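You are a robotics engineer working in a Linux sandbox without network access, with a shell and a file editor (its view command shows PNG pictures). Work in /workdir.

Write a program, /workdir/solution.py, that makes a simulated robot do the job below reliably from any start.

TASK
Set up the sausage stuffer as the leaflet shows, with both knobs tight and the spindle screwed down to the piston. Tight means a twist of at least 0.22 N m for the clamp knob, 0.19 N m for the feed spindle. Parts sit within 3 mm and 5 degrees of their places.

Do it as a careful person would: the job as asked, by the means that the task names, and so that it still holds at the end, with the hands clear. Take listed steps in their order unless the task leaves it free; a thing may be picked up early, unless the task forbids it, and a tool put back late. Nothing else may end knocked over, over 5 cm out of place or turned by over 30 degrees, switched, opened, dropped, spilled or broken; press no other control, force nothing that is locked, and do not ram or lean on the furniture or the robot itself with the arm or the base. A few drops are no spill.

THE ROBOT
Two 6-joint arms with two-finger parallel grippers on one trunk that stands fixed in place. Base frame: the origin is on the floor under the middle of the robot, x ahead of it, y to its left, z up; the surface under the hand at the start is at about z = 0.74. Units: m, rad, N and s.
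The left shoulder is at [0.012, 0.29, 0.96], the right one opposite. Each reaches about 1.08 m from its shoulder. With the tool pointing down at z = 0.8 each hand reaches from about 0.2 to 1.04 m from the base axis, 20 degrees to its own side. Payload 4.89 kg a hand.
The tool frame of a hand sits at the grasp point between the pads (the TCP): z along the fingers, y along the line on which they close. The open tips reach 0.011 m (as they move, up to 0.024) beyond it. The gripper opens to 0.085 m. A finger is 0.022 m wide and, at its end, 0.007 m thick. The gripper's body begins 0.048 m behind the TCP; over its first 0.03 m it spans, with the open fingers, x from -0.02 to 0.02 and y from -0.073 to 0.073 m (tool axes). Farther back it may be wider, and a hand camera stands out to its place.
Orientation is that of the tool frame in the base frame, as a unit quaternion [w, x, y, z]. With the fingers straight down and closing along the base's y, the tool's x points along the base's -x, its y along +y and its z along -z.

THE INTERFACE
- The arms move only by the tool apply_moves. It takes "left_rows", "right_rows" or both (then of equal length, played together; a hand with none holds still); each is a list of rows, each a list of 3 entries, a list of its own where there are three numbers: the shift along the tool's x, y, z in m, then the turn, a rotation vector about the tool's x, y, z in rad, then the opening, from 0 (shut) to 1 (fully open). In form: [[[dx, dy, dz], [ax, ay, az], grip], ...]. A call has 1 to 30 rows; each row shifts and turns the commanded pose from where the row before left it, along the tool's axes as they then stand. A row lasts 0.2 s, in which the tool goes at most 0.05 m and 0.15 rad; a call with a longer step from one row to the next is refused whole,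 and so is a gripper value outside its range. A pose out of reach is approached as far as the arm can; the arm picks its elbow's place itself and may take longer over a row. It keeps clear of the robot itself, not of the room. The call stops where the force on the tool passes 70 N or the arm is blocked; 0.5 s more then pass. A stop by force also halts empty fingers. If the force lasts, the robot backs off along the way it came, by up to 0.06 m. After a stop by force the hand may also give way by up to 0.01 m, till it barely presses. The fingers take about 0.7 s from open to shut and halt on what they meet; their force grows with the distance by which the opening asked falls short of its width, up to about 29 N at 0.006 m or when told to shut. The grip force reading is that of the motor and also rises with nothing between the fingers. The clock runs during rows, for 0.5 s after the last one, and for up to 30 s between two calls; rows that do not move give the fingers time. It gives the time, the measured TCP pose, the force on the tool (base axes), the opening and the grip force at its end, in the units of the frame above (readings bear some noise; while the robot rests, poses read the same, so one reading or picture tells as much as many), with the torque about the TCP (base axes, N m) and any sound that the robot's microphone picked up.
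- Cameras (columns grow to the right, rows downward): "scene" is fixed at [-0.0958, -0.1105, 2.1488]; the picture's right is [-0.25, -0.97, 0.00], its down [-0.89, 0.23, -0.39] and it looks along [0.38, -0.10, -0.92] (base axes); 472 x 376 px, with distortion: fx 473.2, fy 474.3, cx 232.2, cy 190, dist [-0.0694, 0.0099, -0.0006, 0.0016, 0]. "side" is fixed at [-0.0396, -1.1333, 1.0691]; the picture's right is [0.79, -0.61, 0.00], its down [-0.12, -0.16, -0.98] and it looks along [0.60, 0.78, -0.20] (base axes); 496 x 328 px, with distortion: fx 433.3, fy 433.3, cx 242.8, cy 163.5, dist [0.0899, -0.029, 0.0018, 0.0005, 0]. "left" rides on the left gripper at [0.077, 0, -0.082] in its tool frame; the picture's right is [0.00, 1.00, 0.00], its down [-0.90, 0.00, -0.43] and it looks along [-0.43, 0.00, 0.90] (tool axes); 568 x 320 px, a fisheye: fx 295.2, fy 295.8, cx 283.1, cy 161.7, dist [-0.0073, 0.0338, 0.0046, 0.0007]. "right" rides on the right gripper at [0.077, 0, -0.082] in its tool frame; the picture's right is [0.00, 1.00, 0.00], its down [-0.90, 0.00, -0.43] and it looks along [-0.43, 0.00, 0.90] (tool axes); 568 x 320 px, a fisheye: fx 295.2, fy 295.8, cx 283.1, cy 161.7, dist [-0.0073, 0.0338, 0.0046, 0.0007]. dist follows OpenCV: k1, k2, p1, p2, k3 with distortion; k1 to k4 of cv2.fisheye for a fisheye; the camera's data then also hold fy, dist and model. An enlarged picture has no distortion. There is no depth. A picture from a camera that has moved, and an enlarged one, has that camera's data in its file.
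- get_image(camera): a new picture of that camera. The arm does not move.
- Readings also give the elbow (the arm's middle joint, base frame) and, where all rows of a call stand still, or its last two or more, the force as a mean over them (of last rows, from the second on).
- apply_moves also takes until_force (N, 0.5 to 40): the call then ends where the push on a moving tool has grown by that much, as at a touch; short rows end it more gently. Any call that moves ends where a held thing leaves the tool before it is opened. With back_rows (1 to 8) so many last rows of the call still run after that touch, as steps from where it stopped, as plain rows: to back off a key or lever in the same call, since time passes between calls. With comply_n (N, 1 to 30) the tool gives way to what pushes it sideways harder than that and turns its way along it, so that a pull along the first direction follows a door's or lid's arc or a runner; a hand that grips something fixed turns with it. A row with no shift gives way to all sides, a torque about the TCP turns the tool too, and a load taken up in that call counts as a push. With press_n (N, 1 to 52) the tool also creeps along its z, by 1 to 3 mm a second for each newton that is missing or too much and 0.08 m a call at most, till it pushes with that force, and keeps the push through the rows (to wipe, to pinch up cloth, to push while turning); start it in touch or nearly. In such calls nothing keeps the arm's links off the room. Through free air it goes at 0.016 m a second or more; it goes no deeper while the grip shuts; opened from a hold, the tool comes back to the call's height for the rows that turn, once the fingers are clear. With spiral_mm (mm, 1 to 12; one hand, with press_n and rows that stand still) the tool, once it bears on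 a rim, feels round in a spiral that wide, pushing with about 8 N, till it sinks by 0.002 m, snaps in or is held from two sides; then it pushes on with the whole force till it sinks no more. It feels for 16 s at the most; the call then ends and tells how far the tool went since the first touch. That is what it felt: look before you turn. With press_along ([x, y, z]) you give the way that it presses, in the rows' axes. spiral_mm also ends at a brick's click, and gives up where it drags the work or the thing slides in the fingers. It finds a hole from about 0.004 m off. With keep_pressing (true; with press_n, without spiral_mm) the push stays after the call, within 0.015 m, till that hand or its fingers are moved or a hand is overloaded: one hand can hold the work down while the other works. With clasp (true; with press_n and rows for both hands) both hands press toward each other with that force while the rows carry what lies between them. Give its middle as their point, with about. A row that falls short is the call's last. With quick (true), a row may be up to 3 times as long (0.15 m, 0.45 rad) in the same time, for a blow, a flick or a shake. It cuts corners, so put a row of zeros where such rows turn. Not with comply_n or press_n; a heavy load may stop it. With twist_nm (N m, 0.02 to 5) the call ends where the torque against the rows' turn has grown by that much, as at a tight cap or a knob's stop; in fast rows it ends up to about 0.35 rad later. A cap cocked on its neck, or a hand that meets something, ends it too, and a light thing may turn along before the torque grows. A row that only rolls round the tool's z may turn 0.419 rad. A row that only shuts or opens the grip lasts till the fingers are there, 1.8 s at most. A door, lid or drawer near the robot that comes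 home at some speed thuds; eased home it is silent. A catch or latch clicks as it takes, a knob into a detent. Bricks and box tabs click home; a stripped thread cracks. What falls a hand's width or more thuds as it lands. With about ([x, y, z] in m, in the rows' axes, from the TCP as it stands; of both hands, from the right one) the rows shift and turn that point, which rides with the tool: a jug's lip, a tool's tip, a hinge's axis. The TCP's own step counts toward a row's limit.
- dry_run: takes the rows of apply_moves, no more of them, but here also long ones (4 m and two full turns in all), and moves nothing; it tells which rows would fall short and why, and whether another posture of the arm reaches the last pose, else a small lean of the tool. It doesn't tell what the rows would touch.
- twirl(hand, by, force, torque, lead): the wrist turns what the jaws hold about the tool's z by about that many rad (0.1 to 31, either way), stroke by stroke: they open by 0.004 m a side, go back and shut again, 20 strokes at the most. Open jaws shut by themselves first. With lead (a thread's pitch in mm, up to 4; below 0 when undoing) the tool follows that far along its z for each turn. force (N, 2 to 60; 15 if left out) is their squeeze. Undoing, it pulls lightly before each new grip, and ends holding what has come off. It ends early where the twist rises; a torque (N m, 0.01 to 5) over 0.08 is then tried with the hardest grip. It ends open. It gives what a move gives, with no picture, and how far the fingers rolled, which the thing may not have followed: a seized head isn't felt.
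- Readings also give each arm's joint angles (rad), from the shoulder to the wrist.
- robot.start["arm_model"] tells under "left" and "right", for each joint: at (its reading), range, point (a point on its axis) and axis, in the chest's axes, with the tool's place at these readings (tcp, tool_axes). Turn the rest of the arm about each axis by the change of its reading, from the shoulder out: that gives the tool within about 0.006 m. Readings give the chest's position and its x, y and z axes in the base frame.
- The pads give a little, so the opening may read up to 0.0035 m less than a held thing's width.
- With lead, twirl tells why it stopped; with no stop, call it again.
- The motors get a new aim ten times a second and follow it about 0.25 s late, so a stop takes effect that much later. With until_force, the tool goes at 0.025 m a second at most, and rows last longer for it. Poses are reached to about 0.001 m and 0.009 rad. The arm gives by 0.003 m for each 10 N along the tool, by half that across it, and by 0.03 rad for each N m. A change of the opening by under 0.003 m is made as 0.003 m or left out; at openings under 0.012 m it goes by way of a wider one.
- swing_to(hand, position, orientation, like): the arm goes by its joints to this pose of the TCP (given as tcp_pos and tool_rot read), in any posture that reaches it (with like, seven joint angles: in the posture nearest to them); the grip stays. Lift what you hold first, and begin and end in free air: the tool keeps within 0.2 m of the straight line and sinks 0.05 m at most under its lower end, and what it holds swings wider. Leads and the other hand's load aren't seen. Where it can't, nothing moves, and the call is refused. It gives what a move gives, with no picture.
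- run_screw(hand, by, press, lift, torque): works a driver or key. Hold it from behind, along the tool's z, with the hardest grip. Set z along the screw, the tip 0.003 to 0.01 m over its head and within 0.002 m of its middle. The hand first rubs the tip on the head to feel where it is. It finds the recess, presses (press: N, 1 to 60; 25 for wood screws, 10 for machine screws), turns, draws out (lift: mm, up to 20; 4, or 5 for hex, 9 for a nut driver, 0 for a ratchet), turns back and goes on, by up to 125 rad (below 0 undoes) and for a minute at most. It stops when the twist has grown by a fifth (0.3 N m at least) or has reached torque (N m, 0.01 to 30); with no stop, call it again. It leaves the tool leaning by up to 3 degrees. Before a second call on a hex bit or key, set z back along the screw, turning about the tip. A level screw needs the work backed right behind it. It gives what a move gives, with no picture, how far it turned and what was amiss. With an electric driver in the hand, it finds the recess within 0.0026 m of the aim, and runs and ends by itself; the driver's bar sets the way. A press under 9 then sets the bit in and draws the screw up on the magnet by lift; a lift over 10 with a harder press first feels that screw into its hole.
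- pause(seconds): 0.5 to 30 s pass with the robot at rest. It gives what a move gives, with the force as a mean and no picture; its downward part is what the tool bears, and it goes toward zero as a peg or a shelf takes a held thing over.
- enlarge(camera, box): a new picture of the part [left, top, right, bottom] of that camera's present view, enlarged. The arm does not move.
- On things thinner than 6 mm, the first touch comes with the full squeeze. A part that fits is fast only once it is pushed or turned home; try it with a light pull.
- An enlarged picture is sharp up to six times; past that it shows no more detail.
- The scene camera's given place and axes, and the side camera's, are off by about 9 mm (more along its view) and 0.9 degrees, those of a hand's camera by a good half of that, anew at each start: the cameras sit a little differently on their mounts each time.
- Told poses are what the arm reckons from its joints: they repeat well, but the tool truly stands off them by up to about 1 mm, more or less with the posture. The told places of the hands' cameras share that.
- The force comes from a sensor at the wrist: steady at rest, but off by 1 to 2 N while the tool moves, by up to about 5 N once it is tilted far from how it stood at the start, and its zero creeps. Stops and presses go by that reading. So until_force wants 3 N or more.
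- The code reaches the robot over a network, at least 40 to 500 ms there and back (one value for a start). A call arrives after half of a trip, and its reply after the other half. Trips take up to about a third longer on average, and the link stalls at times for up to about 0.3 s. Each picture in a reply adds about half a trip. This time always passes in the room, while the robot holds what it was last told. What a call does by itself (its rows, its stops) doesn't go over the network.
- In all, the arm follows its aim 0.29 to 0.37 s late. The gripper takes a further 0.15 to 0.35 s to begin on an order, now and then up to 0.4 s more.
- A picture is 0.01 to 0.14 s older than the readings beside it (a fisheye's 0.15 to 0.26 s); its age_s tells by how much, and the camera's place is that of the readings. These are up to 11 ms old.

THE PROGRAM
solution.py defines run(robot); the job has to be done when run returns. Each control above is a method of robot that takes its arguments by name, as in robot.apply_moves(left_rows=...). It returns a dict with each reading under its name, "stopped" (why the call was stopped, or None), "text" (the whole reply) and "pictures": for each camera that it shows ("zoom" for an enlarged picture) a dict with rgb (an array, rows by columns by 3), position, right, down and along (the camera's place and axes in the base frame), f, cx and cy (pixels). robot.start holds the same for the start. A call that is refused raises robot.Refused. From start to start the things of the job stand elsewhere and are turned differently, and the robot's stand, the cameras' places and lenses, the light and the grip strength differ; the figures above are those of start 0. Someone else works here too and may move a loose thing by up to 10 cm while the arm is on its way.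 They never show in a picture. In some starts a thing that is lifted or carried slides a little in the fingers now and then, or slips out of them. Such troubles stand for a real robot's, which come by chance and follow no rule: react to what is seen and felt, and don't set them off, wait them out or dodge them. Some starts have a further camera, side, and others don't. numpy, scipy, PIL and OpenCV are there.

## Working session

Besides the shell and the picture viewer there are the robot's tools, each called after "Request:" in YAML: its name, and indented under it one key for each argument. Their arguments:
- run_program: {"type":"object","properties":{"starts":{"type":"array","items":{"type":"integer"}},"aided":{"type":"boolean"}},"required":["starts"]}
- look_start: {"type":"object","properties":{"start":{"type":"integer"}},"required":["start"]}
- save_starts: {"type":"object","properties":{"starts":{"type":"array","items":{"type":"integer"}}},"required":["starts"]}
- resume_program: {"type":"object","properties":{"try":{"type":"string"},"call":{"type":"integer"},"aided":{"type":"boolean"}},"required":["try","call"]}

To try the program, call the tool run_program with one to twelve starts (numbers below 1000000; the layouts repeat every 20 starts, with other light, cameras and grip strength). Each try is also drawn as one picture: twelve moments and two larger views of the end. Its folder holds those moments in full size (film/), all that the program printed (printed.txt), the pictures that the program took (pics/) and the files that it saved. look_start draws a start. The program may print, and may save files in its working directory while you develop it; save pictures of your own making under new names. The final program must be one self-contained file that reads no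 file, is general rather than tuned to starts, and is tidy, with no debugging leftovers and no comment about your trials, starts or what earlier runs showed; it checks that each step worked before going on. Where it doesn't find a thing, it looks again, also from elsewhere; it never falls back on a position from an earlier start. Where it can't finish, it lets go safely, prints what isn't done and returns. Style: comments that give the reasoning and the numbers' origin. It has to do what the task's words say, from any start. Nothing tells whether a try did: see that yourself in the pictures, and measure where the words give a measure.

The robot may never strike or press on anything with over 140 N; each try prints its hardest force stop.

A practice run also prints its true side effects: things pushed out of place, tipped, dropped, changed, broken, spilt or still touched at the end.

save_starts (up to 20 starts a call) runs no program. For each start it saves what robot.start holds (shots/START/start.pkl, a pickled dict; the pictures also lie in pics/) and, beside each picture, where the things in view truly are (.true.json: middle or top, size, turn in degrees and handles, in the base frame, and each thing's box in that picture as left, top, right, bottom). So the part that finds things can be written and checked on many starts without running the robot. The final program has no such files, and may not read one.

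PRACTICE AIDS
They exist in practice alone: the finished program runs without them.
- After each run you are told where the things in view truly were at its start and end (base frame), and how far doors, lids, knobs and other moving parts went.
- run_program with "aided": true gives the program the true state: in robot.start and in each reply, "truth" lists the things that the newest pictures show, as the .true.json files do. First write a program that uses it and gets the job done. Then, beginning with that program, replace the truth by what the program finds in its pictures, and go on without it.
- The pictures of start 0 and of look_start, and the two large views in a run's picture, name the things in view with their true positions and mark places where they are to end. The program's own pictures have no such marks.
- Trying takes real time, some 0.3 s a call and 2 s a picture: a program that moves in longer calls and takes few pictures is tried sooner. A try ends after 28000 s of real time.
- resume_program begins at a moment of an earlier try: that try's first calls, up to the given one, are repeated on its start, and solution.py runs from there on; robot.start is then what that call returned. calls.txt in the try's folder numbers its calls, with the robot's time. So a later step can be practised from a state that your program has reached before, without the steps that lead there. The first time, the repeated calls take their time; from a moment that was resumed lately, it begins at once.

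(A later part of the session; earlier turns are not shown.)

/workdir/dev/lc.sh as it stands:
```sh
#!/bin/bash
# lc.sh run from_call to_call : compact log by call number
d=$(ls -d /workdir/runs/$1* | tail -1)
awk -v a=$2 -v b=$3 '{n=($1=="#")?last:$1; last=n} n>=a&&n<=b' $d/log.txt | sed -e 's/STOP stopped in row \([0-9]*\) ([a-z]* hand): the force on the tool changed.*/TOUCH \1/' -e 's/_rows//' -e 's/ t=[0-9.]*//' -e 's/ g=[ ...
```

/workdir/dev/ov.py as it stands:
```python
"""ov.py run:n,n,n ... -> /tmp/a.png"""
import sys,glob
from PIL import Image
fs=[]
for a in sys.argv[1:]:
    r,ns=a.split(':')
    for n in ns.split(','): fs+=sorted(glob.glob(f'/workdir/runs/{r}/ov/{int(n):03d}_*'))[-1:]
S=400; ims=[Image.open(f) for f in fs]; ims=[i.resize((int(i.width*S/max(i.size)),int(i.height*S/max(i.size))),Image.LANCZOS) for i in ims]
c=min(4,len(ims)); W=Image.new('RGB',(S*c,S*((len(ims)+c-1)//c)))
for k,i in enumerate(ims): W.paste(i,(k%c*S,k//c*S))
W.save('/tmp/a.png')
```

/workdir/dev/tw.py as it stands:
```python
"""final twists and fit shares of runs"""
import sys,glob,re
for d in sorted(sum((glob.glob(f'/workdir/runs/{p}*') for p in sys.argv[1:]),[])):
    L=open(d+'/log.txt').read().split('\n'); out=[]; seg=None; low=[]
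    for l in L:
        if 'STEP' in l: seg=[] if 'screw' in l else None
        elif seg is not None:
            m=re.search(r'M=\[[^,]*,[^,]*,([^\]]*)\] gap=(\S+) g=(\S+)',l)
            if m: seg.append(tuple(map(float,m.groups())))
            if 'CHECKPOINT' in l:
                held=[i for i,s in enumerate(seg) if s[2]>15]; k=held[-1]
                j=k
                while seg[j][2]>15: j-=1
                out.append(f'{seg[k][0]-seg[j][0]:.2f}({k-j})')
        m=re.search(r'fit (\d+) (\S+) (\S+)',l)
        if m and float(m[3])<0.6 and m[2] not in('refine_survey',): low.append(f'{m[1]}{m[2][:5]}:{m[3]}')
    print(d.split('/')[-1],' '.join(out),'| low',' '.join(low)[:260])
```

```bash
cd /workdir && python3 dev/tw.py 037; echo; W=150 dev/lc.sh 037_start105 78 116; echo; W=150 dev/lc.sh 037_start116 112 150
```

```text
037_start100 0.46(9) 0.37(12) 0.27(6) | low 28calib:0.38 137measu:0.58 162check:0.0 353check:0.13 445sight:0.51 456check:0.5 460check:0.56 463inspe:0.5
037_start104 0.46(11) 0.52(12) 0.26(6) | low 200measu:0.49 200measu:0.47 380measu:0.32 463inspe:0.43
037_start105 0.38(9) 0.44(12) 0.31(7) | low 91sight:0.28 404check:0.24 423measu:0.36 508inspe:0.53
037_start106 0.43(11) 0.36(10) 0.26(7) | low 124measu:0.48 124measu:0.49 250measu:0.58 250measu:0.57 258measu:0.54 258measu:0.54 260measu:0.58 260measu:0.57 268measu:0.56 268measu:0.56 270measu:0.57 270measu:0.57 277measu:0.56 277measu:0.56 279measu:0.57 279measu:0.57 283measu:0.56 283measu:0.56 285measu
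037_start107 0.41(12) 0.50(9) 0.26(7) | low 214measu:0.58 214measu:0.57 295measu:0.56 295measu:0.53 455inspe:0.48
037_start108 0.36(11) 0.34(10) 0.27(7) | low 375measu:0.3 460inspe:0.51 463inspe:0.59
037_start109 0.40(11) 0.43(8) 0.27(7) | low 128measu:0.58 206measu:0.58 206measu:0.58 304measu:0.49 304measu:0.48 375measu:0.55 444sight:0.52 456check:0.54 459inspe:0.43
037_start111 0.36(11) 0.41(13) 0.27(7) | low 51check:0.0 137measu:0.25 137measu:0.25 194measu:0.59 203measu:0.47 203measu:0.47 260check:0.5 360measu:0.29 443check:0.57 446inspe:0.44 448inspe:0.57
037_start113 0.36(7) 0.38(8) 0.27(9) | low 302measu:0.59 461inspe:0.51
037_start114 0.46(10) 0.43(8) 0.27(8) | low 83check:0.0 270measu:0.52 270measu:0.52 342measu:0.27 424check:0.58 427inspe:0.51 430inspe:0.53
037_start115 0.34(10) 0.44(10) 0.25(6) | low 134measu:0.56 418sight:0.59 432inspe:0.48
037_start116 0.41(12) 0.48(11) 0.29(7) | low 205measu:0.56 205measu:0.58 253check:0.0 282measu:0.59 355measu:0.56 364measu:0.38 364measu:0.35 421check:0.54 439measu:0.3 523inspe:0.51

78 mv right=3 p=[0.7801,-0.34,0.7703] F=[0.74,-0.36,0.02] M=[0.05,0.12,0.02] gap=0.0192 q6=1.398  
79 mv right=9 p=[0.7795,-0.3403,0.8204] F=[0.47,-0.19,-0.31] M=[0.03,0.11,0.02] gap=0.0192 q6=1.398  
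   # fit 80 measure_hold 0.9 d [-0.19, 0.14, 0.6, -1.34, -0.03, 0.27]
   # fit 80 measure_hold 0.9 d [-0.0, 0.41, -0.0, 1.39, 0.01, 0.0]
82 mv right=21 p=[0.7096,-0.1175,0.8397] F=[1.04,-0.02,-0.75] M=[0.05,0.22,0.02] gap=0.0188 q6=1.908  
   # fit 83 measure_hold 0.83 d [-0.25, 3.57, -0.51, 12.29, 0.6, 0.05]
   # fit 83 measure_hold 0.89 d [0.17, -1.1, -0.16, -3.54, 0.03, -0.07]
   # fit 84 sight_frame 0.99 d [0.3, -0.12, -0.21, -0.05, 0.03, 0.03]
85 mv right=7 p=[0.7067,-0.1172,0.8296] F=[1.02,0.17,0.11] M=[-0.06,0.14,0.0] gap=0.0188 q6=1.932  
86 mv right=15 until_force=4 p=[0.7072,-0.1175,0.8212] F=[0.7,0.2,0.4] M=[-0.03,0.12,0.02] gap=0.0188 q6=1.932  
87 mv right=23 until_force=6 p=[0.7075,-0.1206,0.8076] F=[2.1,-4.4,0.2] M=[-0.15,0.15,-0.06] gap=0.0181 q6=1.932 TOUCH 11
   # fit 88 measure_hold 0.83 d [2.93, 3.6, -1.42, 12.98, -1.33, -0.38]
   # fit 88 measure_hold 0.84 d [0.37, -0.63, -0.32, -2.06, 0.07, -0.01]
89 mv right=11 p=[0.7052,-0.1162,0.8279] F=[1.45,7.44,-17.56] M=[-0.09,0.28,-0.04] gap=0.0181 q6=1.929  
   # fit 90 measure_hold 0.81 d [1.65, 2.97, -0.57, 12.85, -8.66, 1.25]
   # fit 90 measure_hold 0.8 d [0.23, 0.02, 0.11, -0.04, -0.25, 0.08]
   # fit 91 sight_frame 0.28 d [1.64, 0.86, 0.82, -0.02, -0.03, 2.25]
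93 mv right=26 p=[0.7174,-0.0108,1.1454] F=[0.34,-0.13,0.65] M=[-0.02,0.08,-0.01] gap=0.0184 q6=-0.166  
96 mv right=22 p=[0.4224,-0.6012,1.1993] F=[0.19,-0.07,-0.34] M=[-0.03,0.07,0.01] gap=0.0184 q6=-0.81  
97 mv left=14 p=[0.7703,0.3397,1.1996] F=[-0.26,0.04,0.61] M=[0.02,-0.06,-0.01] gap=0.0851 q6=-0.075  
100 mv left=12 p=[0.5302,0.3405,1.1994] F=[-0.49,0.45,0.69] M=[-0.07,-0.08,-0.02] gap=0.0851 q6=-0.115  
103 mv right=19 p=[0.7706,-0.2004,1.1977] F=[0.68,0.56,-0.37] M=[-0.08,0.09,0.01] gap=0.0184 q6=0.124  
106 mv right=12 p=[0.5298,-0.2012,1.2007] F=[0.91,-0.59,-0.46] M=[0.11,0.13,0.02] gap=0.0184 q6=0.171  
110 mv left=8 p=[0.4199,0.3612,1.1995] F=[-0.13,-0.66,-0.01] M=[0.13,-0.04,0.01] gap=0.0851 q6=-0.218  
   # PRINT Try 1: the frame is not where it was.
112 mv right=25 p=[0.6929,-0.1354,0.8337] F=[1.09,0.1,0.48] M=[0.0,0.21,0.01] gap=0.0184 q6=1.901  
   # fit 113 measure_hold 0.76 d [3.72, -2.6, 0.5, -12.91, -3.61, -3.46]
   # fit 113 measure_hold 0.77 d [0.37, 0.05, -1.27, -1.64, -0.35, -0.52]
   # fit 114 sight_frame 0.95 d [-0.2, -0.03, 0.33, -0.04, 0.08, 0.01]
115 mv right=7 p=[0.6943,-0.1411,0.823] F=[0.44,0.57,0.47] M=[-0.05,0.14,-0.01] gap=0.0184 q6=1.89  
116 mv right=12 p=[0.6943,-0.1412,0.8233] F=[-0.19,0.98,0.46] M=[-0.1,0.03,-0.03] gap=0.0184 q6=1.89  

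114 mv left=26 p=[0.6372,0.021,0.9453] F=[0.36,0.34,-0.85] M=[-0.06,0.04,-0.01] gap=0.0255 q6=0.068  
   # fit 115 measure_hold 1.0 d [-0.01, 0.01, 0.03, 0.02, -0.02, -0.02]
   # fit 115 measure_hold 1.0 d [-0.0, 0.03, 0.0, 0.04, 0.0, -0.01]
   # fit 116 sight_frame 0.92 d [-0.23, -0.27, -0.05, -0.0, -0.02, 0.12]
117 mv left=3 p=[0.6372,0.022,0.9362] F=[0.01,0.24,-0.88] M=[-0.04,0.0,0.01] gap=0.0255 q6=0.073  
118 mv left=12 p=[0.6385,0.0221,0.9363] F=[-0.08,-0.06,-0.9] M=[0.04,-0.02,0.0] gap=0.0255 q6=0.072  
119 mv left=8 p=[0.6375,0.0209,0.9366] F=[-0.2,0.16,-1.14] M=[-0.03,-0.06,0.01] gap=0.0255 q6=0.077  
120 mv left=14 until_force=4 p=[0.6376,0.0206,0.9301] F=[-0.2,0.8,1.1] M=[-0.02,-0.03,-0.02] gap=0.0255 q6=0.077  
121 mv left=20 until_force=8 p=[0.6379,0.0206,0.9252] F=[0.5,-0.1,0.7] M=[0.02,-0.14,-0.06] gap=0.0255 q6=0.077 TOUCH 7
   # fit 122 measure_hold 0.98 d [-0.01, 0.0, -0.13, 0.0, 0.09, -0.02]
   # fit 122 measure_hold 0.98 d [-0.0, 0.01, -0.0, 0.02, 0.0, -0.02]
123 mv left=10 p=[0.6379,0.021,0.946] F=[-0.07,0.03,-7.43] M=[-0.02,-0.01,-0.01] gap=0.0255 q6=0.077  
   # fit 124 measure_hold 0.96 d [-0.0, -0.0, 0.04, -0.03, -0.03, -0.03]
   # fit 124 measure_hold 0.96 d [-0.0, -0.04, -0.01, -0.06, 0.01, -0.06]
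   # fit 125 sight_frame 0.91 d [0.31, 0.06, 0.31, -0.0, -0.02, -0.0]
126 mv left=3 p=[0.6372,0.0227,0.9368] F=[0.18,0.29,-7.45] M=[-0.04,0.01,-0.01] gap=0.0255 q6=0.063  
127 mv left=14 until_force=4 p=[0.6375,0.0225,0.9293] F=[-0.1,-0.7,-6.8] M=[-0.07,-0.07,0.0] gap=0.0255 q6=0.063  
128 mv left=20 until_force=8 p=[0.6377,0.0216,0.9255] F=[0.1,-0.6,-5.6] M=[-0.07,-0.03,-0.02] gap=0.0255 q6=0.065 TOUCH 7
   # fit 129 measure_hold 0.97 d [-0.01, -0.0, 0.02, -0.0, 0.02, -0.05]
   # fit 129 measure_hold 0.97 d [0.0, -0.0, 0.01, -0.0, -0.01, -0.05]
130 mv left=10 p=[0.6371,0.0227,0.9457] F=[-0.09,0.06,-1.57] M=[-0.03,-0.03,-0.01] gap=0.0255 q6=0.065  
   # fit 131 measure_hold 0.99 d [0.03, 0.01, 0.1, 0.03, -0.11, -0.02]
   # fit 131 measure_hold 0.99 d [0.0, 0.04, 0.0, 0.06, -0.0, -0.02]
   # fit 132 sight_frame 0.92 d [-0.07, -0.05, -0.05, 0.0, -0.01, 0.01]
133 mv left=3 p=[0.6381,0.0213,0.9364] F=[-0.2,0.06,-1.05] M=[-0.02,-0.03,0.0] gap=0.0255 q6=0.068  
134 mv left=12 p=[0.6383,0.0212,0.9369] F=[-0.05,0.37,-0.71] M=[-0.04,-0.04,-0.01] gap=0.0255 q6=0.068  
135 mv left=8 p=[0.6383,0.0213,0.9371] F=[0.33,0.03,-0.48] M=[0.01,0.04,0.0] gap=0.0255 q6=0.068  
136 mv left=8 p=[0.6381,0.0204,0.9366] F=[0.2,0.14,-1.0] M=[-0.01,0.05,0.01] gap=0.0255 q6=0.07  
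137 mv left=14 until_force=4 p=[0.6384,0.0205,0.9316] F=[-0.5,0.9,-0.1] M=[-0.03,-0.04,0.02] gap=0.0255 q6=0.066 TOUCH 12
   # fit 138 measure_hold 1.0 d [0.04, 0.0, -0.11, 0.04, -0.03, -0.04]
   # fit 138 measure_hold 1.0 d [0.0, 0.04, 0.0, 0.06, -0.0, -0.02]
139 mv left=8 p=[0.6382,0.0206,0.9457] F=[-0.13,0.04,-1.32] M=[0.0,-0.06,0.0] gap=0.0255 q6=0.066  
   # fit 140 measure_hold 0.99 d [-0.01, -0.0, 0.11, -0.03, -0.05, 0.0]
   # fit 140 measure_hold 0.99 d [0.0, -0.03, 0.0, -0.04, -0.0, 0.0]
   # fit 141 sight_frame 0.91 d [-0.1, 0.21, -0.26, -0.0, 0.0, 0.01]
142 mv left=3 p=[0.6379,0.0226,0.9365] F=[-0.06,0.29,-1.05] M=[-0.04,-0.02,0.03] gap=0.0255 q6=0.066  
143 mv left=8 p=[0.638,0.0218,0.9364] F=[-0.33,0.29,-0.76] M=[-0.07,-0.06,0.0] gap=0.0255 q6=0.066  
144 mv left=8 p=[0.6378,0.0218,0.9366] F=[-0.02,0.0,-0.85] M=[-0.02,-0.04,0.0] gap=0.0255 q6=0.068  
145 mv left=8 p=[0.6389,0.0218,0.9363] F=[-0.3,-0.05,-0.61] M=[0.01,-0.05,0.0] gap=0.0255 q6=0.068  
146 mv left=8 p=[0.6381,0.0218,0.9363] F=[-0.1,0.42,-1.02] M=[-0.05,-0.05,0.0] gap=0.0255 q6=0.068  
147 mv left=14 until_force=4 p=[0.6384,0.0219,0.9301] F=[-0.2,0.3,-0.1] M=[-0.09,0.01,0.01] gap=0.0255 q6=0.065  
148 mv left=20 until_force=8 p=[0.6383,0.0217,0.9252] F=[-0.2,0.5,1.0] M=[-0.21,-0.02,0.09] gap=0.0255 q6=0.065 TOUCH 7
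   # fit 149 measure_hold 0.96 d [-0.02, -0.0, -0.07, -0.01, 0.07, -0.02]
   # fit 149 measure_hold 0.96 d [-0.0, -0.01, -0.0, -0.01, 0.0, -0.02]
150 mv left=10 p=[0.6384,0.0223,0.9457] F=[-0.17,0.1,-7.25] M=[-0.02,-0.01,-0.03] gap=0.0255 q6=0.065  
   # fit 151 measure_hold 0.95 d [0.02, -0.0, 0.02, -0.01, -0.06, -0.0]
   # fit 151 measure_hold 0.95 d [0.0, -0.01, 0.0, -0.01, -0.0, 0.0]
   # fit 152 sight_frame 0.9 d [-0.15, -0.07, 0.1, 0.01, -0.01, 0.01]
```

View /workdir/runs/037_start116/film.png

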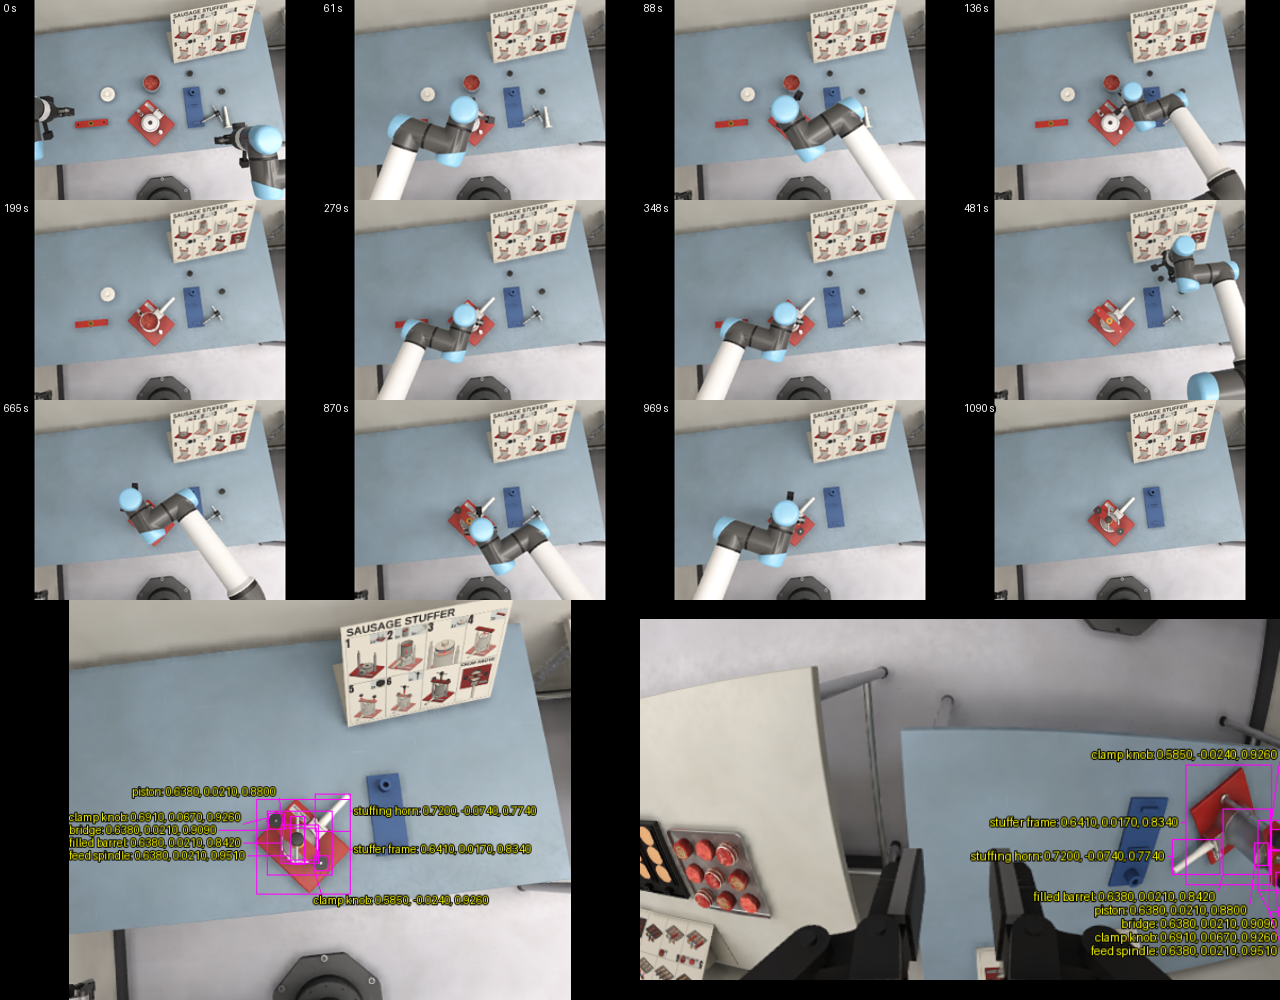

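```bash
cd /workdir && W=150 dev/lc.sh 037_start116 150 215 | grep -v "# fit" | grep -E "until|PRINT|left=10|STEP" | cut -c1-150; echo; for r in runs/03[4-7]_*; do awk '/STEP fitting the piston/{f=1} /STEP fitting the bridge/{f=0} f&&/until_force=8/{print FILENAME, $0}' $r/log.txt | tail -1 | sed -E 's/runs\/(.*)\/log.txt/\1/; s/ M=.*gap/ gap/' | cut -c1-130; done
```

```text
150 mv left=10 p=[0.6384,0.0223,0.9457] F=[-0.17,0.1,-7.25] M=[-0.02,-0.01,-0.03] gap=0.0255 q6=0.065  
158 mv left=14 until_force=4 p=[0.6371,0.0198,0.9313] F=[0.0,0.3,-0.7] M=[-0.05,-0.03,0.0] gap=0.0255 q6=0.068 TOUCH 14
168 mv left=14 until_force=4 p=[0.6367,0.022,0.9315] F=[0.6,-0.9,0.3] M=[-0.03,-0.07,0.02] gap=0.0255 q6=0.066 TOUCH 13
177 mv left=14 until_force=4 p=[0.6389,0.0198,0.9314] F=[-0.9,0.5,-0.4] M=[0.03,-0.06,0.02] gap=0.0255 q6=0.068 TOUCH 13
183 mv left=14 until_force=4 p=[0.639,0.022,0.9315] F=[-0.6,-1.0,0.8] M=[-0.01,-0.02,0.01] gap=0.0255 q6=0.068 TOUCH 14
191 mv left=15 until_force=4 p=[0.637,0.0206,0.9309] F=[0.4,-0.2,-0.2] M=[0.06,-0.07,0.01] gap=0.0255 q6=0.059 TOUCH 15
   # PRINT Try 1: the piston does not go into its place.
195 mv left=10 p=[0.6381,0.0205,0.9466] F=[0.24,-0.1,-0.75] M=[0.01,0.05,0.01] gap=0.0255 q6=0.417  
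203 mv left=14 until_force=4 p=[0.6381,0.0213,0.9294] F=[-0.4,-0.8,-0.6] M=[0.01,-0.03,0.0] gap=0.0255 q6=0.415  
204 mv left=20 until_force=8 p=[0.6378,0.021,0.9057] F=[0.0,-0.2,1.4] M=[-0.03,-0.01,0.01] gap=0.0255 q6=0.415 TOUCH 18
   # STEP fitting the bridge

034_start60 156 mv right_rows=20 until_force=8 t=318.8 p=[0.4845,-0.2474,0.906] F=[0.7,0.6,1.4] gap=0.0255 g=45.0 q6=0.147 STOP st
034_start61 288 mv left_rows=20 until_force=8 t=607.3 p=[0.6085,0.0878,0.908] F=[0.0,-0.4,1.4] gap=0.0257 g=36.6 q6=0.103 STOP sto
034_start62 167 mv left_rows=20 until_force=8 t=336.0 p=[0.613,0.1349,0.9073] F=[-0.1,-0.3,0.0] gap=0.0256 g=43.5 q6=0.129 STOP st
034_start63 181 mv left_rows=20 until_force=8 t=358.1 p=[0.6259,0.0637,0.9054] F=[-0.2,0.1,0.5] gap=0.0259 g=22.0 q6=-0.187 STOP s
034_start64 141 mv left_rows=20 until_force=8 t=313.9 p=[0.7868,0.028,0.9063] F=[-0.6,0.6,1.5] gap=0.0256 g=29.6 q6=-0.497 STOP st
034_start65 145 mv left_rows=20 until_force=8 t=295.3 p=[0.7211,-0.0028,0.9058] F=[-0.5,-0.4,0.5] gap=0.026 g=27.8 q6=-0.049 STOP 
034_start66 130 mv left_rows=20 until_force=8 t=282.0 p=[0.5598,0.0582,0.906] F=[0.5,0.6,-0.1] gap=0.0255 g=30.7 q6=0.15 STOP stop
034_start67 135 mv left_rows=20 until_force=8 t=278.2 p=[0.7573,0.0462,0.9054] F=[0.5,0.2,0.9] gap=0.0255 g=29.9 q6=-0.024 STOP st
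034_start68 138 mv left_rows=20 until_force=8 t=303.4 p=[0.7341,-0.021,0.9059] F=[-0.1,-0.2,0.5] gap=0.0256 g=19.6 q6=0.127 STOP s
034_start69 124 mv left_rows=20 until_force=8 t=247.4 p=[0.6159,-0.0535,0.9097] F=[0.0,0.6,0.7] gap=0.0255 g=21.1 q6=-0.108 STOP s
034_start70 155 mv left_rows=20 until_force=8 t=328.6 p=[0.4383,0.0656,0.9056] F=[0.0,0.6,1.0] gap=0.0255 g=27.9 q6=-0.431 STOP st
034_start71 142 mv left_rows=20 until_force=8 t=313.6 p=[0.5614,-0.0092,0.9052] F=[0.6,-0.4,0.6] gap=0.0259 g=33.6 q6=-0.15 STOP s
035_start72 124 mv left_rows=20 until_force=8 t=277.5 p=[0.7135,0.1404,0.9056] F=[0.5,0.0,0.2] gap=0.0256 g=37.4 q6=-0.319 STOP st
035_start73 159 mv left_rows=20 until_force=8 t=337.3 p=[0.7606,0.0044,0.9058] F=[0.4,-0.7,1.1] gap=0.026 g=41.4 q6=0.04 STOP stop
035_start74 131 mv left_rows=20 until_force=8 t=253.6 p=[0.6686,-0.0176,0.9072] F=[-1.3,-0.1,1.4] gap=0.0256 g=41.1 q6=0.197 STOP 
035_start75 155 mv left_rows=20 until_force=8 t=306.3 p=[0.6846,0.0039,0.9059] F=[-1.0,1.3,1.3] gap=0.0256 g=29.7 q6=-0.162 STOP s
035_start76 156 mv left_rows=20 until_force=8 t=337.0 p=[0.6383,0.0206,0.9058] F=[-0.1,0.3,0.7] gap=0.0256 g=30.2 q6=0.082 STOP st
035_start77 123 mv left_rows=19 until_force=8 t=267.7 p=[0.6441,-0.0171,0.9061] F=[0.5,-0.1,0.8] gap=0.0257 g=22.1 q6=0.042 STOP s
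035_start78 146 mv left_rows=20 until_force=8 t=292.1 p=[0.5747,0.0165,0.906] F=[0.0,-0.2,1.6] gap=0.0255 g=43.1 q6=0.051 STOP sto
035_start79 121 mv left_rows=20 until_force=8 t=247.3 p=[0.4643,0.006,0.9055] F=[0.3,-0.2,1.1] gap=0.026 g=37.4 q6=0.127 STOP stop
035_start80 137 mv right_rows=20 until_force=8 t=268.4 p=[0.4847,-0.2473,0.9061] F=[0.5,0.4,-0.1] gap=0.0256 g=31.2 q6=0.148 STOP 
035_start81 124 mv left_rows=19 until_force=8 t=251.2 p=[0.6073,0.0883,0.9062] F=[-1.5,-0.3,1.4] gap=0.0255 g=34.7 q6=0.103 STOP s
035_start82 136 mv left_rows=20 until_force=8 t=287.6 p=[0.6126,0.1341,0.906] F=[0.2,0.5,0.6] gap=0.0256 g=33.6 q6=0.117 STOP stop
035_start83 177 mv left_rows=20 until_force=8 t=358.9 p=[0.6245,0.063,0.906] F=[-0.1,-0.4,1.1] gap=0.0255 g=25.9 q6=-0.187 STOP st
036_start85 161 mv left_rows=20 until_force=8 t=311.6 p=[0.7209,-0.0029,0.9064] F=[-0.3,0.1,0.8] gap=0.026 g=31.3 q6=-0.033 STOP s
036_start86 141 mv left_rows=20 until_force=8 t=257.0 p=[0.5608,0.0595,0.906] F=[0.2,0.6,0.4] gap=0.0256 g=36.6 q6=0.154 STOP stop
036_start87 143 mv left_rows=20 until_force=8 t=289.4 p=[0.7579,0.0468,0.9063] F=[0.4,0.6,2.0] gap=0.0256 g=34.8 q6=-0.01 STOP sto
036_start88 165 mv left_rows=20 until_force=8 t=320.9 p=[0.7351,-0.0211,0.9123] F=[-0.6,0.4,1.1] gap=0.0256 g=30.9 q6=0.134 STOP s
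036_start89 144 mv left_rows=20 until_force=8 t=303.0 p=[0.6163,-0.054,0.9061] F=[0.3,0.1,0.4] gap=0.026 g=28.1 q6=-0.108 STOP sto
036_start90 144 mv left_rows=20 until_force=8 t=275.0 p=[0.438,0.0658,0.9057] F=[-0.2,-0.3,1.9] gap=0.0256 g=22.0 q6=-0.087 STOP s
036_start91 161 mv left_rows=20 until_force=8 t=330.0 p=[0.561,-0.009,0.9056] F=[0.2,0.1,0.2] gap=0.026 g=31.0 q6=-0.145 STOP stop
036_start92 193 mv left_rows=20 until_force=8 t=404.3 p=[0.7133,0.1407,0.9058] F=[0.2,-0.4,-0.3] gap=0.0257 g=33.8 q6=-0.316 STOP 
036_start93 202 mv left_rows=20 until_force=8 t=430.1 p=[0.7614,0.004,0.9069] F=[-0.2,0.2,-0.1] gap=0.0256 g=34.8 q6=0.056 STOP st
037_start100 136 mv right_rows=20 until_force=8 t=325.8 p=[0.4845,-0.247,0.9058] F=[0.3,0.0,1.1] gap=0.0255 g=23.9 q6=0.143 STOP s
037_start104 140 mv left_rows=20 until_force=8 t=281.4 p=[0.7868,0.0273,0.9054] F=[-0.3,-0.2,0.1] gap=0.0256 g=41.7 q6=0.565 STOP 
037_start105 183 mv left_rows=20 until_force=8 t=376.0 p=[0.7166,-0.0186,0.9063] F=[-0.9,-0.1,0.9] gap=0.0256 g=37.0 q6=-0.072 STO
037_start106 123 mv left_rows=20 until_force=8 t=250.0 p=[0.5604,0.0592,0.9055] F=[-1.2,-0.8,0.5] gap=0.026 g=40.2 q6=0.145 STOP s
037_start107 133 mv left_rows=19 until_force=8 t=297.1 p=[0.7566,0.0482,0.9062] F=[0.1,0.7,0.3] gap=0.0257 g=44.1 q6=-0.014 STOP s
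037_start108 144 mv left_rows=20 until_force=8 t=320.2 p=[0.735,-0.0211,0.9146] F=[-0.1,-0.7,1.5] gap=0.0252 g=21.5 q6=0.126 STOP 
037_start109 127 mv left_rows=20 until_force=8 t=302.5 p=[0.6163,-0.0537,0.9053] F=[0.5,0.1,0.7] gap=0.0256 g=32.7 q6=-0.113 STOP 
037_start111 136 mv left_rows=20 until_force=8 t=301.0 p=[0.5615,-0.0093,0.9055] F=[0.4,-0.3,1.0] gap=0.026 g=30.1 q6=-0.159 STOP 
037_start113 159 mv left_rows=20 until_force=8 t=328.1 p=[0.7604,0.0049,0.9058] F=[0.6,0.1,1.0] gap=0.0259 g=40.0 q6=0.033 STOP st
037_start114 130 mv left_rows=20 until_force=8 t=297.5 p=[0.6686,-0.0178,0.9053] F=[-0.8,0.6,1.8] gap=0.0257 g=42.2 q6=0.201 STOP 
037_start115 133 mv left_rows=20 until_force=8 t=258.4 p=[0.6804,0.0075,0.9055] F=[-0.6,0.0,1.0] gap=0.0256 g=20.8 q6=-0.185 STOP 
037_start116 204 mv left_rows=20 until_force=8 t=384.4 p=[0.6378,0.021,0.9057] F=[0.0,-0.2,1.4] gap=0.0255 g=35.2 q6=0.415 STOP st
```

```bash
cd /workdir && W=150 dev/lc.sh 037_start105 62 79; W=150 dev/lc.sh 037_start105 116 128; python3 dev/ov.py 037_start105:80,83,88,90,113,119
```

```text
62 mv right=20 p=[0.7795,-0.3384,0.8005] F=[1.02,0.05,-0.14] M=[-0.02,0.15,0.02] gap=0.0192 q6=1.45  
63 mv right=22 until_force=4 p=[0.7793,-0.3393,0.7739] F=[1.3,0.0,1.0] M=[0.04,0.22,0.01] gap=0.0192 q6=1.45 TOUCH 18
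64 mv right=3 p=[0.7793,-0.3393,0.7739] F=[0.95,0.04,0.33] M=[0.03,0.13,0.01] gap=0.03 q6=1.45  
65 mv right=6 p=[0.7791,-0.3382,0.8184] F=[0.7,0.4,0.1] M=[-0.04,0.11,0.0] gap=0.03 q6=1.452  
66 pause seconds=0.5 p=[0.779,-0.3382,0.8182] F=[0.45,0.06,0.09] M=[-0.02,0.07,0.0] gap=0.03 q6=1.452  
   # CHECKPOINT 1 66
   # STEP fitting the horn
68 mv right=17 p=[0.7803,-0.3497,0.9174] F=[0.69,0.52,-0.17] M=[-0.09,0.15,0.01] gap=0.0847 q6=-0.185  
   # fit 69 check 1.0 d [1.38, -0.87, -0.16, 4.59, -1.44, -0.86]
71 mv right=17 p=[0.7801,-0.3499,0.914] F=[1.1,-0.02,-0.12] M=[0.02,0.21,0.01] gap=0.0847 q6=1.386  
   # fit 72 check 1.0 d [-0.48, -0.39, 0.13, 0.77, 0.16, 0.71]
   # fit 72 check 1.0 d [0.02, -0.32, 0.04, -0.09, 0.03, 0.07]
74 mv right=8 p=[0.7797,-0.3456,0.8192] F=[0.33,-0.14,0.07] M=[-0.01,0.04,0.02] gap=0.0847 q6=1.391  
   # fit 75 check 1.0 d [-0.01, -0.58, 0.33, -0.03, -0.05, -0.04]
   # fit 75 check 1.0 d [0.0, -0.08, -0.2, 0.06, 0.03, 0.07]
76 mv right=5 p=[0.7798,-0.3441,0.8103] F=[0.33,0.28,0.07] M=[-0.04,0.06,0.02] gap=0.0376 q6=1.391  
77 mv right=13 until_force=6 p=[0.78,-0.34,0.7702] F=[0.7,-0.2,-0.1] M=[0.05,0.12,0.03] gap=0.0376 q6=1.398  
78 mv right=3 p=[0.7801,-0.34,0.7703] F=[0.74,-0.36,0.02] M=[0.05,0.12,0.02] gap=0.0192 q6=1.398  
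79 mv right=9 p=[0.7795,-0.3403,0.8204] F=[0.47,-0.19,-0.31] M=[0.03,0.11,0.02] gap=0.0192 q6=1.398  
   # fit 80 measure_hold 0.9 d [-0.19, 0.14, 0.6, -1.34, -0.03, 0.27]
   # fit 80 measure_hold 0.9 d [-0.0, 0.41, -0.0, 1.39, 0.01, 0.0]
116 mv right=12 p=[0.6943,-0.1412,0.8233] F=[-0.19,0.98,0.46] M=[-0.1,0.03,-0.03] gap=0.0184 q6=1.89  
117 mv right=8 p=[0.6943,-0.1411,0.8234] F=[0.61,0.34,0.64] M=[0.02,0.08,0.02] gap=0.0184 q6=1.89  
118 mv right=8 p=[0.6943,-0.1411,0.8233] F=[0.72,-0.14,0.74] M=[0.15,0.09,0.06] gap=0.0184 q6=1.89  
119 mv right=8 p=[0.6943,-0.1411,0.8233] F=[0.15,0.35,0.15] M=[0.06,0.01,0.01] gap=0.0184 q6=1.89  
120 mv right=14 until_force=4 p=[0.6943,-0.1411,0.8232] F=[0.6,-0.2,1.1] M=[0.14,0.03,0.02] gap=0.0184 q6=1.89 TOUCH 5
   # fit 121 measure_hold 0.87 d [0.19, 0.03, -0.33, 0.61, -6.23, 0.2]
   # fit 121 measure_hold 0.89 d [0.03, 0.33, -0.14, 1.84, 0.09, 0.43]
122 mv right=8 p=[0.6949,-0.1411,0.837] F=[0.53,0.01,-0.19] M=[0.06,0.12,0.02] gap=0.0184 q6=1.89  
   # fit 123 measure_hold 0.9 d [-0.01, 0.02, 0.06, 0.2, -0.04, 0.07]
   # fit 123 measure_hold 0.9 d [-0.0, 0.13, 0.03, 0.7, -0.04, 0.26]
   # fit 124 sight_frame 0.97 d [-0.18, -0.14, 0.14, -0.04, 0.05, 0.0]
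125 mv right=7 p=[0.6945,-0.1405,0.8227] F=[0.15,-0.01,0.42] M=[0.04,0.1,0.05] gap=0.0184 q6=1.854  
126 mv right=14 until_force=4 p=[0.6945,-0.1406,0.8162] F=[-0.3,-0.4,1.7] M=[-0.03,0.05,-0.01] gap=0.0184 q6=1.854  
127 mv right=23 until_force=6 p=[0.6942,-0.1411,0.784] F=[1.3,0.1,0.6] M=[-0.01,0.16,-0.02] gap=0.0184 q6=1.854 TOUCH 20
   # fit 128 measure_hold 0.89 d [0.06, -0.0, -0.26, 0.02, 0.32, 0.06]
   # fit 128 measure_hold 0.89 d [0.0, 0.01, -0.01, 0.05, 0.01, 0.02]
```

View /tmp/a.png

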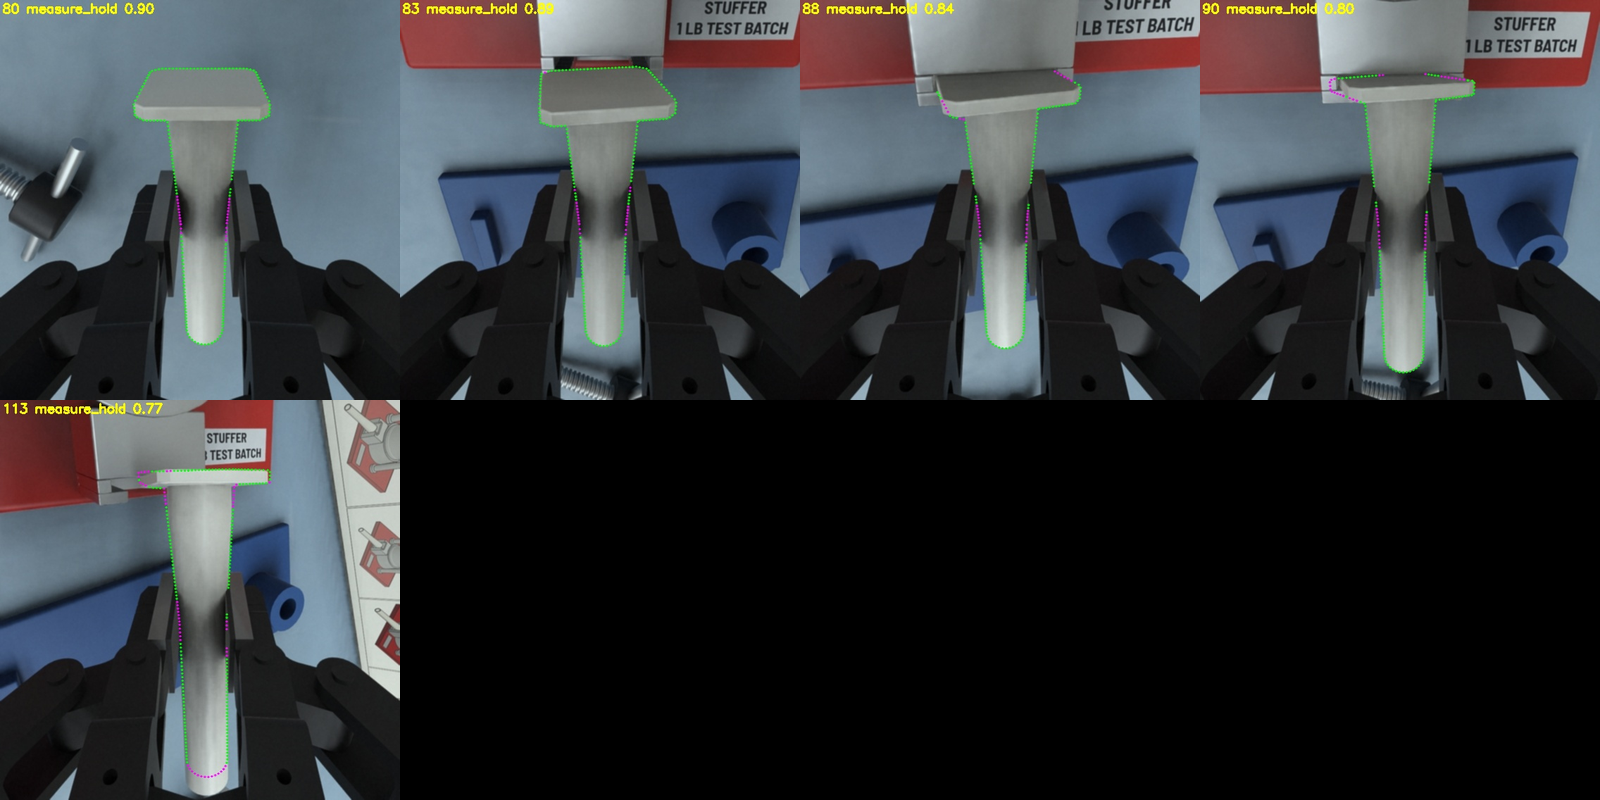

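```bash
cd /workdir && for r in 037_start108 036_start88 034_start69; do echo $r; awk '/STEP fitting the piston/{f=1} /STEP fitting the bridge/{f=0} f' runs/$r/log.txt | tail -14 | sed -E 's/ M=.*gap/ gap/' | cut -c1-140; done; sed -n '/^121 /p;/^204 /p' runs/037_start116/log.txt
```

```text
037_start108
146 mv left_rows=3 t=323.0 p=[0.735,-0.021,0.9146] F=[0.04,-0.8,0.98] gap=0.038 g=0.0 q6=0.126  
147 mv left_rows=6 t=325.2 p=[0.7346,-0.021,0.9598] F=[-0.6,-0.8,0.5] gap=0.038 g=0.0 q6=0.126  
   # fit 148 sight_frame 0.88 d [0.14, -0.09, 0.49, -0.0, 0.01, -0.02]
   # fit 149 check 0.93 d [0.2, 0.01, -0.6, -0.01, 0.0, 0.0]
151 mv left_rows=8 t=329.2 p=[0.736,-0.021,1.0079] F=[-0.42,-0.19,0.62] gap=0.0852 g=0.0 q6=-0.168  
   # fit 152 sight_frame 0.88 d [-0.2, -0.02, 0.1, -0.02, 0.03, 0.02]
   # fit 153 check 0.9 d [0.14, -0.38, -0.83, -0.01, 0.01, 0.0]
   # fit 153 check 0.91 d [-0.32, 0.28, 0.91, -0.0, -0.0, 0.0]
155 mv left_rows=17 t=335.4 p=[0.7357,-0.0211,1.0079] F=[-0.79,0.11,-0.15] gap=0.0852 g=0.1 q6=-1.73  
   # fit 156 sight_frame 0.88 d [0.02, 0.02, -0.01, -0.0, 0.01, 0.06]
   # fit 157 check 0.82 d [-1.81, -2.39, -0.68, 0.02, -0.0, 0.0]
   # fit 157 check 0.81 d [0.94, 2.32, 2.01, 0.01, -0.0, -0.0]
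158 pause seconds=0.5 t=338.0 p=[0.4209,-0.5994,1.2016] F=[0.39,0.09,0.74] gap=0.0296 g=0.0 q6=-0.803  
   # CHECKPOINT 4 158
036_start88
167 mv left_rows=3 t=323.3 p=[0.7351,-0.0212,0.9123] F=[0.07,0.24,0.27] gap=0.0377 g=0.0 q6=0.134  
168 mv left_rows=6 t=325.3 p=[0.7348,-0.0206,0.9568] F=[0.7,-0.1,-0.6] gap=0.0377 g=0.1 q6=0.134  
   # fit 169 sight_frame 0.87 d [-0.1, 0.07, -0.05, 0.0, 0.01, -0.04]
   # fit 170 check 0.96 d [0.35, 0.15, -0.83, -0.0, 0.0, 0.0]
172 mv left_rows=8 t=328.4 p=[0.7357,-0.021,1.0079] F=[0.16,0.3,-0.57] gap=0.0853 g=0.0 q6=-0.161  
   # fit 173 sight_frame 0.88 d [-0.03, -0.07, 0.31, -0.02, 0.0, 0.03]
   # fit 174 check 0.93 d [-0.0, -0.45, -0.72, -0.0, 0.0, 0.0]
   # fit 174 check 0.93 d [-0.32, 0.32, 0.91, 0.02, -0.0, 0.0]
176 mv left_rows=17 t=333.3 p=[0.7363,-0.0213,1.0077] F=[0.39,-0.27,-0.04] gap=0.0853 g=0.2 q6=-1.737  
   # fit 177 sight_frame 0.88 d [-0.11, 0.23, 0.17, -0.02, 0.02, 0.06]
   # fit 178 check 0.89 d [-1.36, -1.55, -0.46, 0.01, -0.01, 0.0]
   # fit 178 check 0.8 d [0.45, 1.4, 1.73, 0.03, -0.0, 0.0]
179 pause seconds=0.5 t=335.2 p=[0.423,-0.6011,1.1996] F=[0.67,-0.09,0.29] gap=0.03 g=0.0 q6=-0.808  
   # CHECKPOINT 4 179
034_start69
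126 mv left_rows=3 t=249.6 p=[0.6158,-0.0535,0.9097] F=[-0.07,0.34,0.42] gap=0.038 g=0.0 q6=-0.108  
127 mv left_rows=6 t=251.4 p=[0.6159,-0.0537,0.9545] F=[0.1,0.3,0.0] gap=0.038 g=0.1 q6=-0.108  
   # fit 128 sight_frame 0.92 d [-0.12, 0.1, 0.46, 0.0, 0.01, -0.02]
   # fit 129 check 0.95 d [0.51, -0.15, -1.15, -0.0, 0.01, 0.0]
131 mv left_rows=7 t=254.1 p=[0.6175,-0.0546,1.0081] F=[0.11,0.23,0.0] gap=0.0853 g=0.0 q6=-0.183  
   # fit 132 sight_frame 0.88 d [0.26, -0.01, 0.08, 0.01, -0.02, -0.01]
   # fit 133 check 0.89 d [0.42, -0.19, -1.18, -0.0, 0.01, -0.0]
   # fit 133 check 0.94 d [-0.37, 0.12, 0.9, 0.0, 0.01, 0.0]
135 mv left_rows=17 t=258.9 p=[0.6174,-0.0546,1.0084] F=[0.25,0.04,0.11] gap=0.0853 g=0.1 q6=-1.749  
   # fit 136 sight_frame 0.9 d [-0.03, 0.11, -0.08, -0.01, -0.0, -0.05]
   # fit 137 check 0.9 d [-1.4, -1.33, 0.38, 0.01, 0.0, -0.0]
   # fit 137 check 0.8 d [0.18, 1.04, 1.52, 0.03, 0.01, 0.0]
138 pause seconds=0.5 t=260.6 p=[0.4199,-0.5989,1.2007] F=[-0.78,-0.68,-0.05] gap=0.0296 g=0.1 q6=-0.801  
   # CHECKPOINT 4 138
121 mv left_rows=20 until_force=8 t=235.3 p=[0.6379,0.0206,0.9252] F=[0.5,-0.1,0.7] M=[0.02,-0.14,-0.06] gap=0.0255 g=36.0 q6=0.077 STOP stopped in row 7 (left hand): the force on the tool changed by as much as was asked; the commanded pose now lies on the row's line, as far along as the tool got stopped in row 7 (left hand): the force on the tool changed by as much as was asked; the commanded pose now lies on the row's line, as far along as the tool got
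204 mv left_rows=20 until_force=8 t=384.4 p=[0.6378,0.021,0.9057] F=[0.0,-0.2,1.4] M=[-0.03,-0.01,0.01] gap=0.0255 g=35.2 q6=0.415 STOP stopped in row 18 (left hand): the force on the tool changed by as much as was asked; the commanded pose now lies on the row's line, as far along as the tool got stopped in row 18 (left hand): the force on the tool changed by as much as was asked; the commanded pose now lies on the row's line, as far along as the tool got
```

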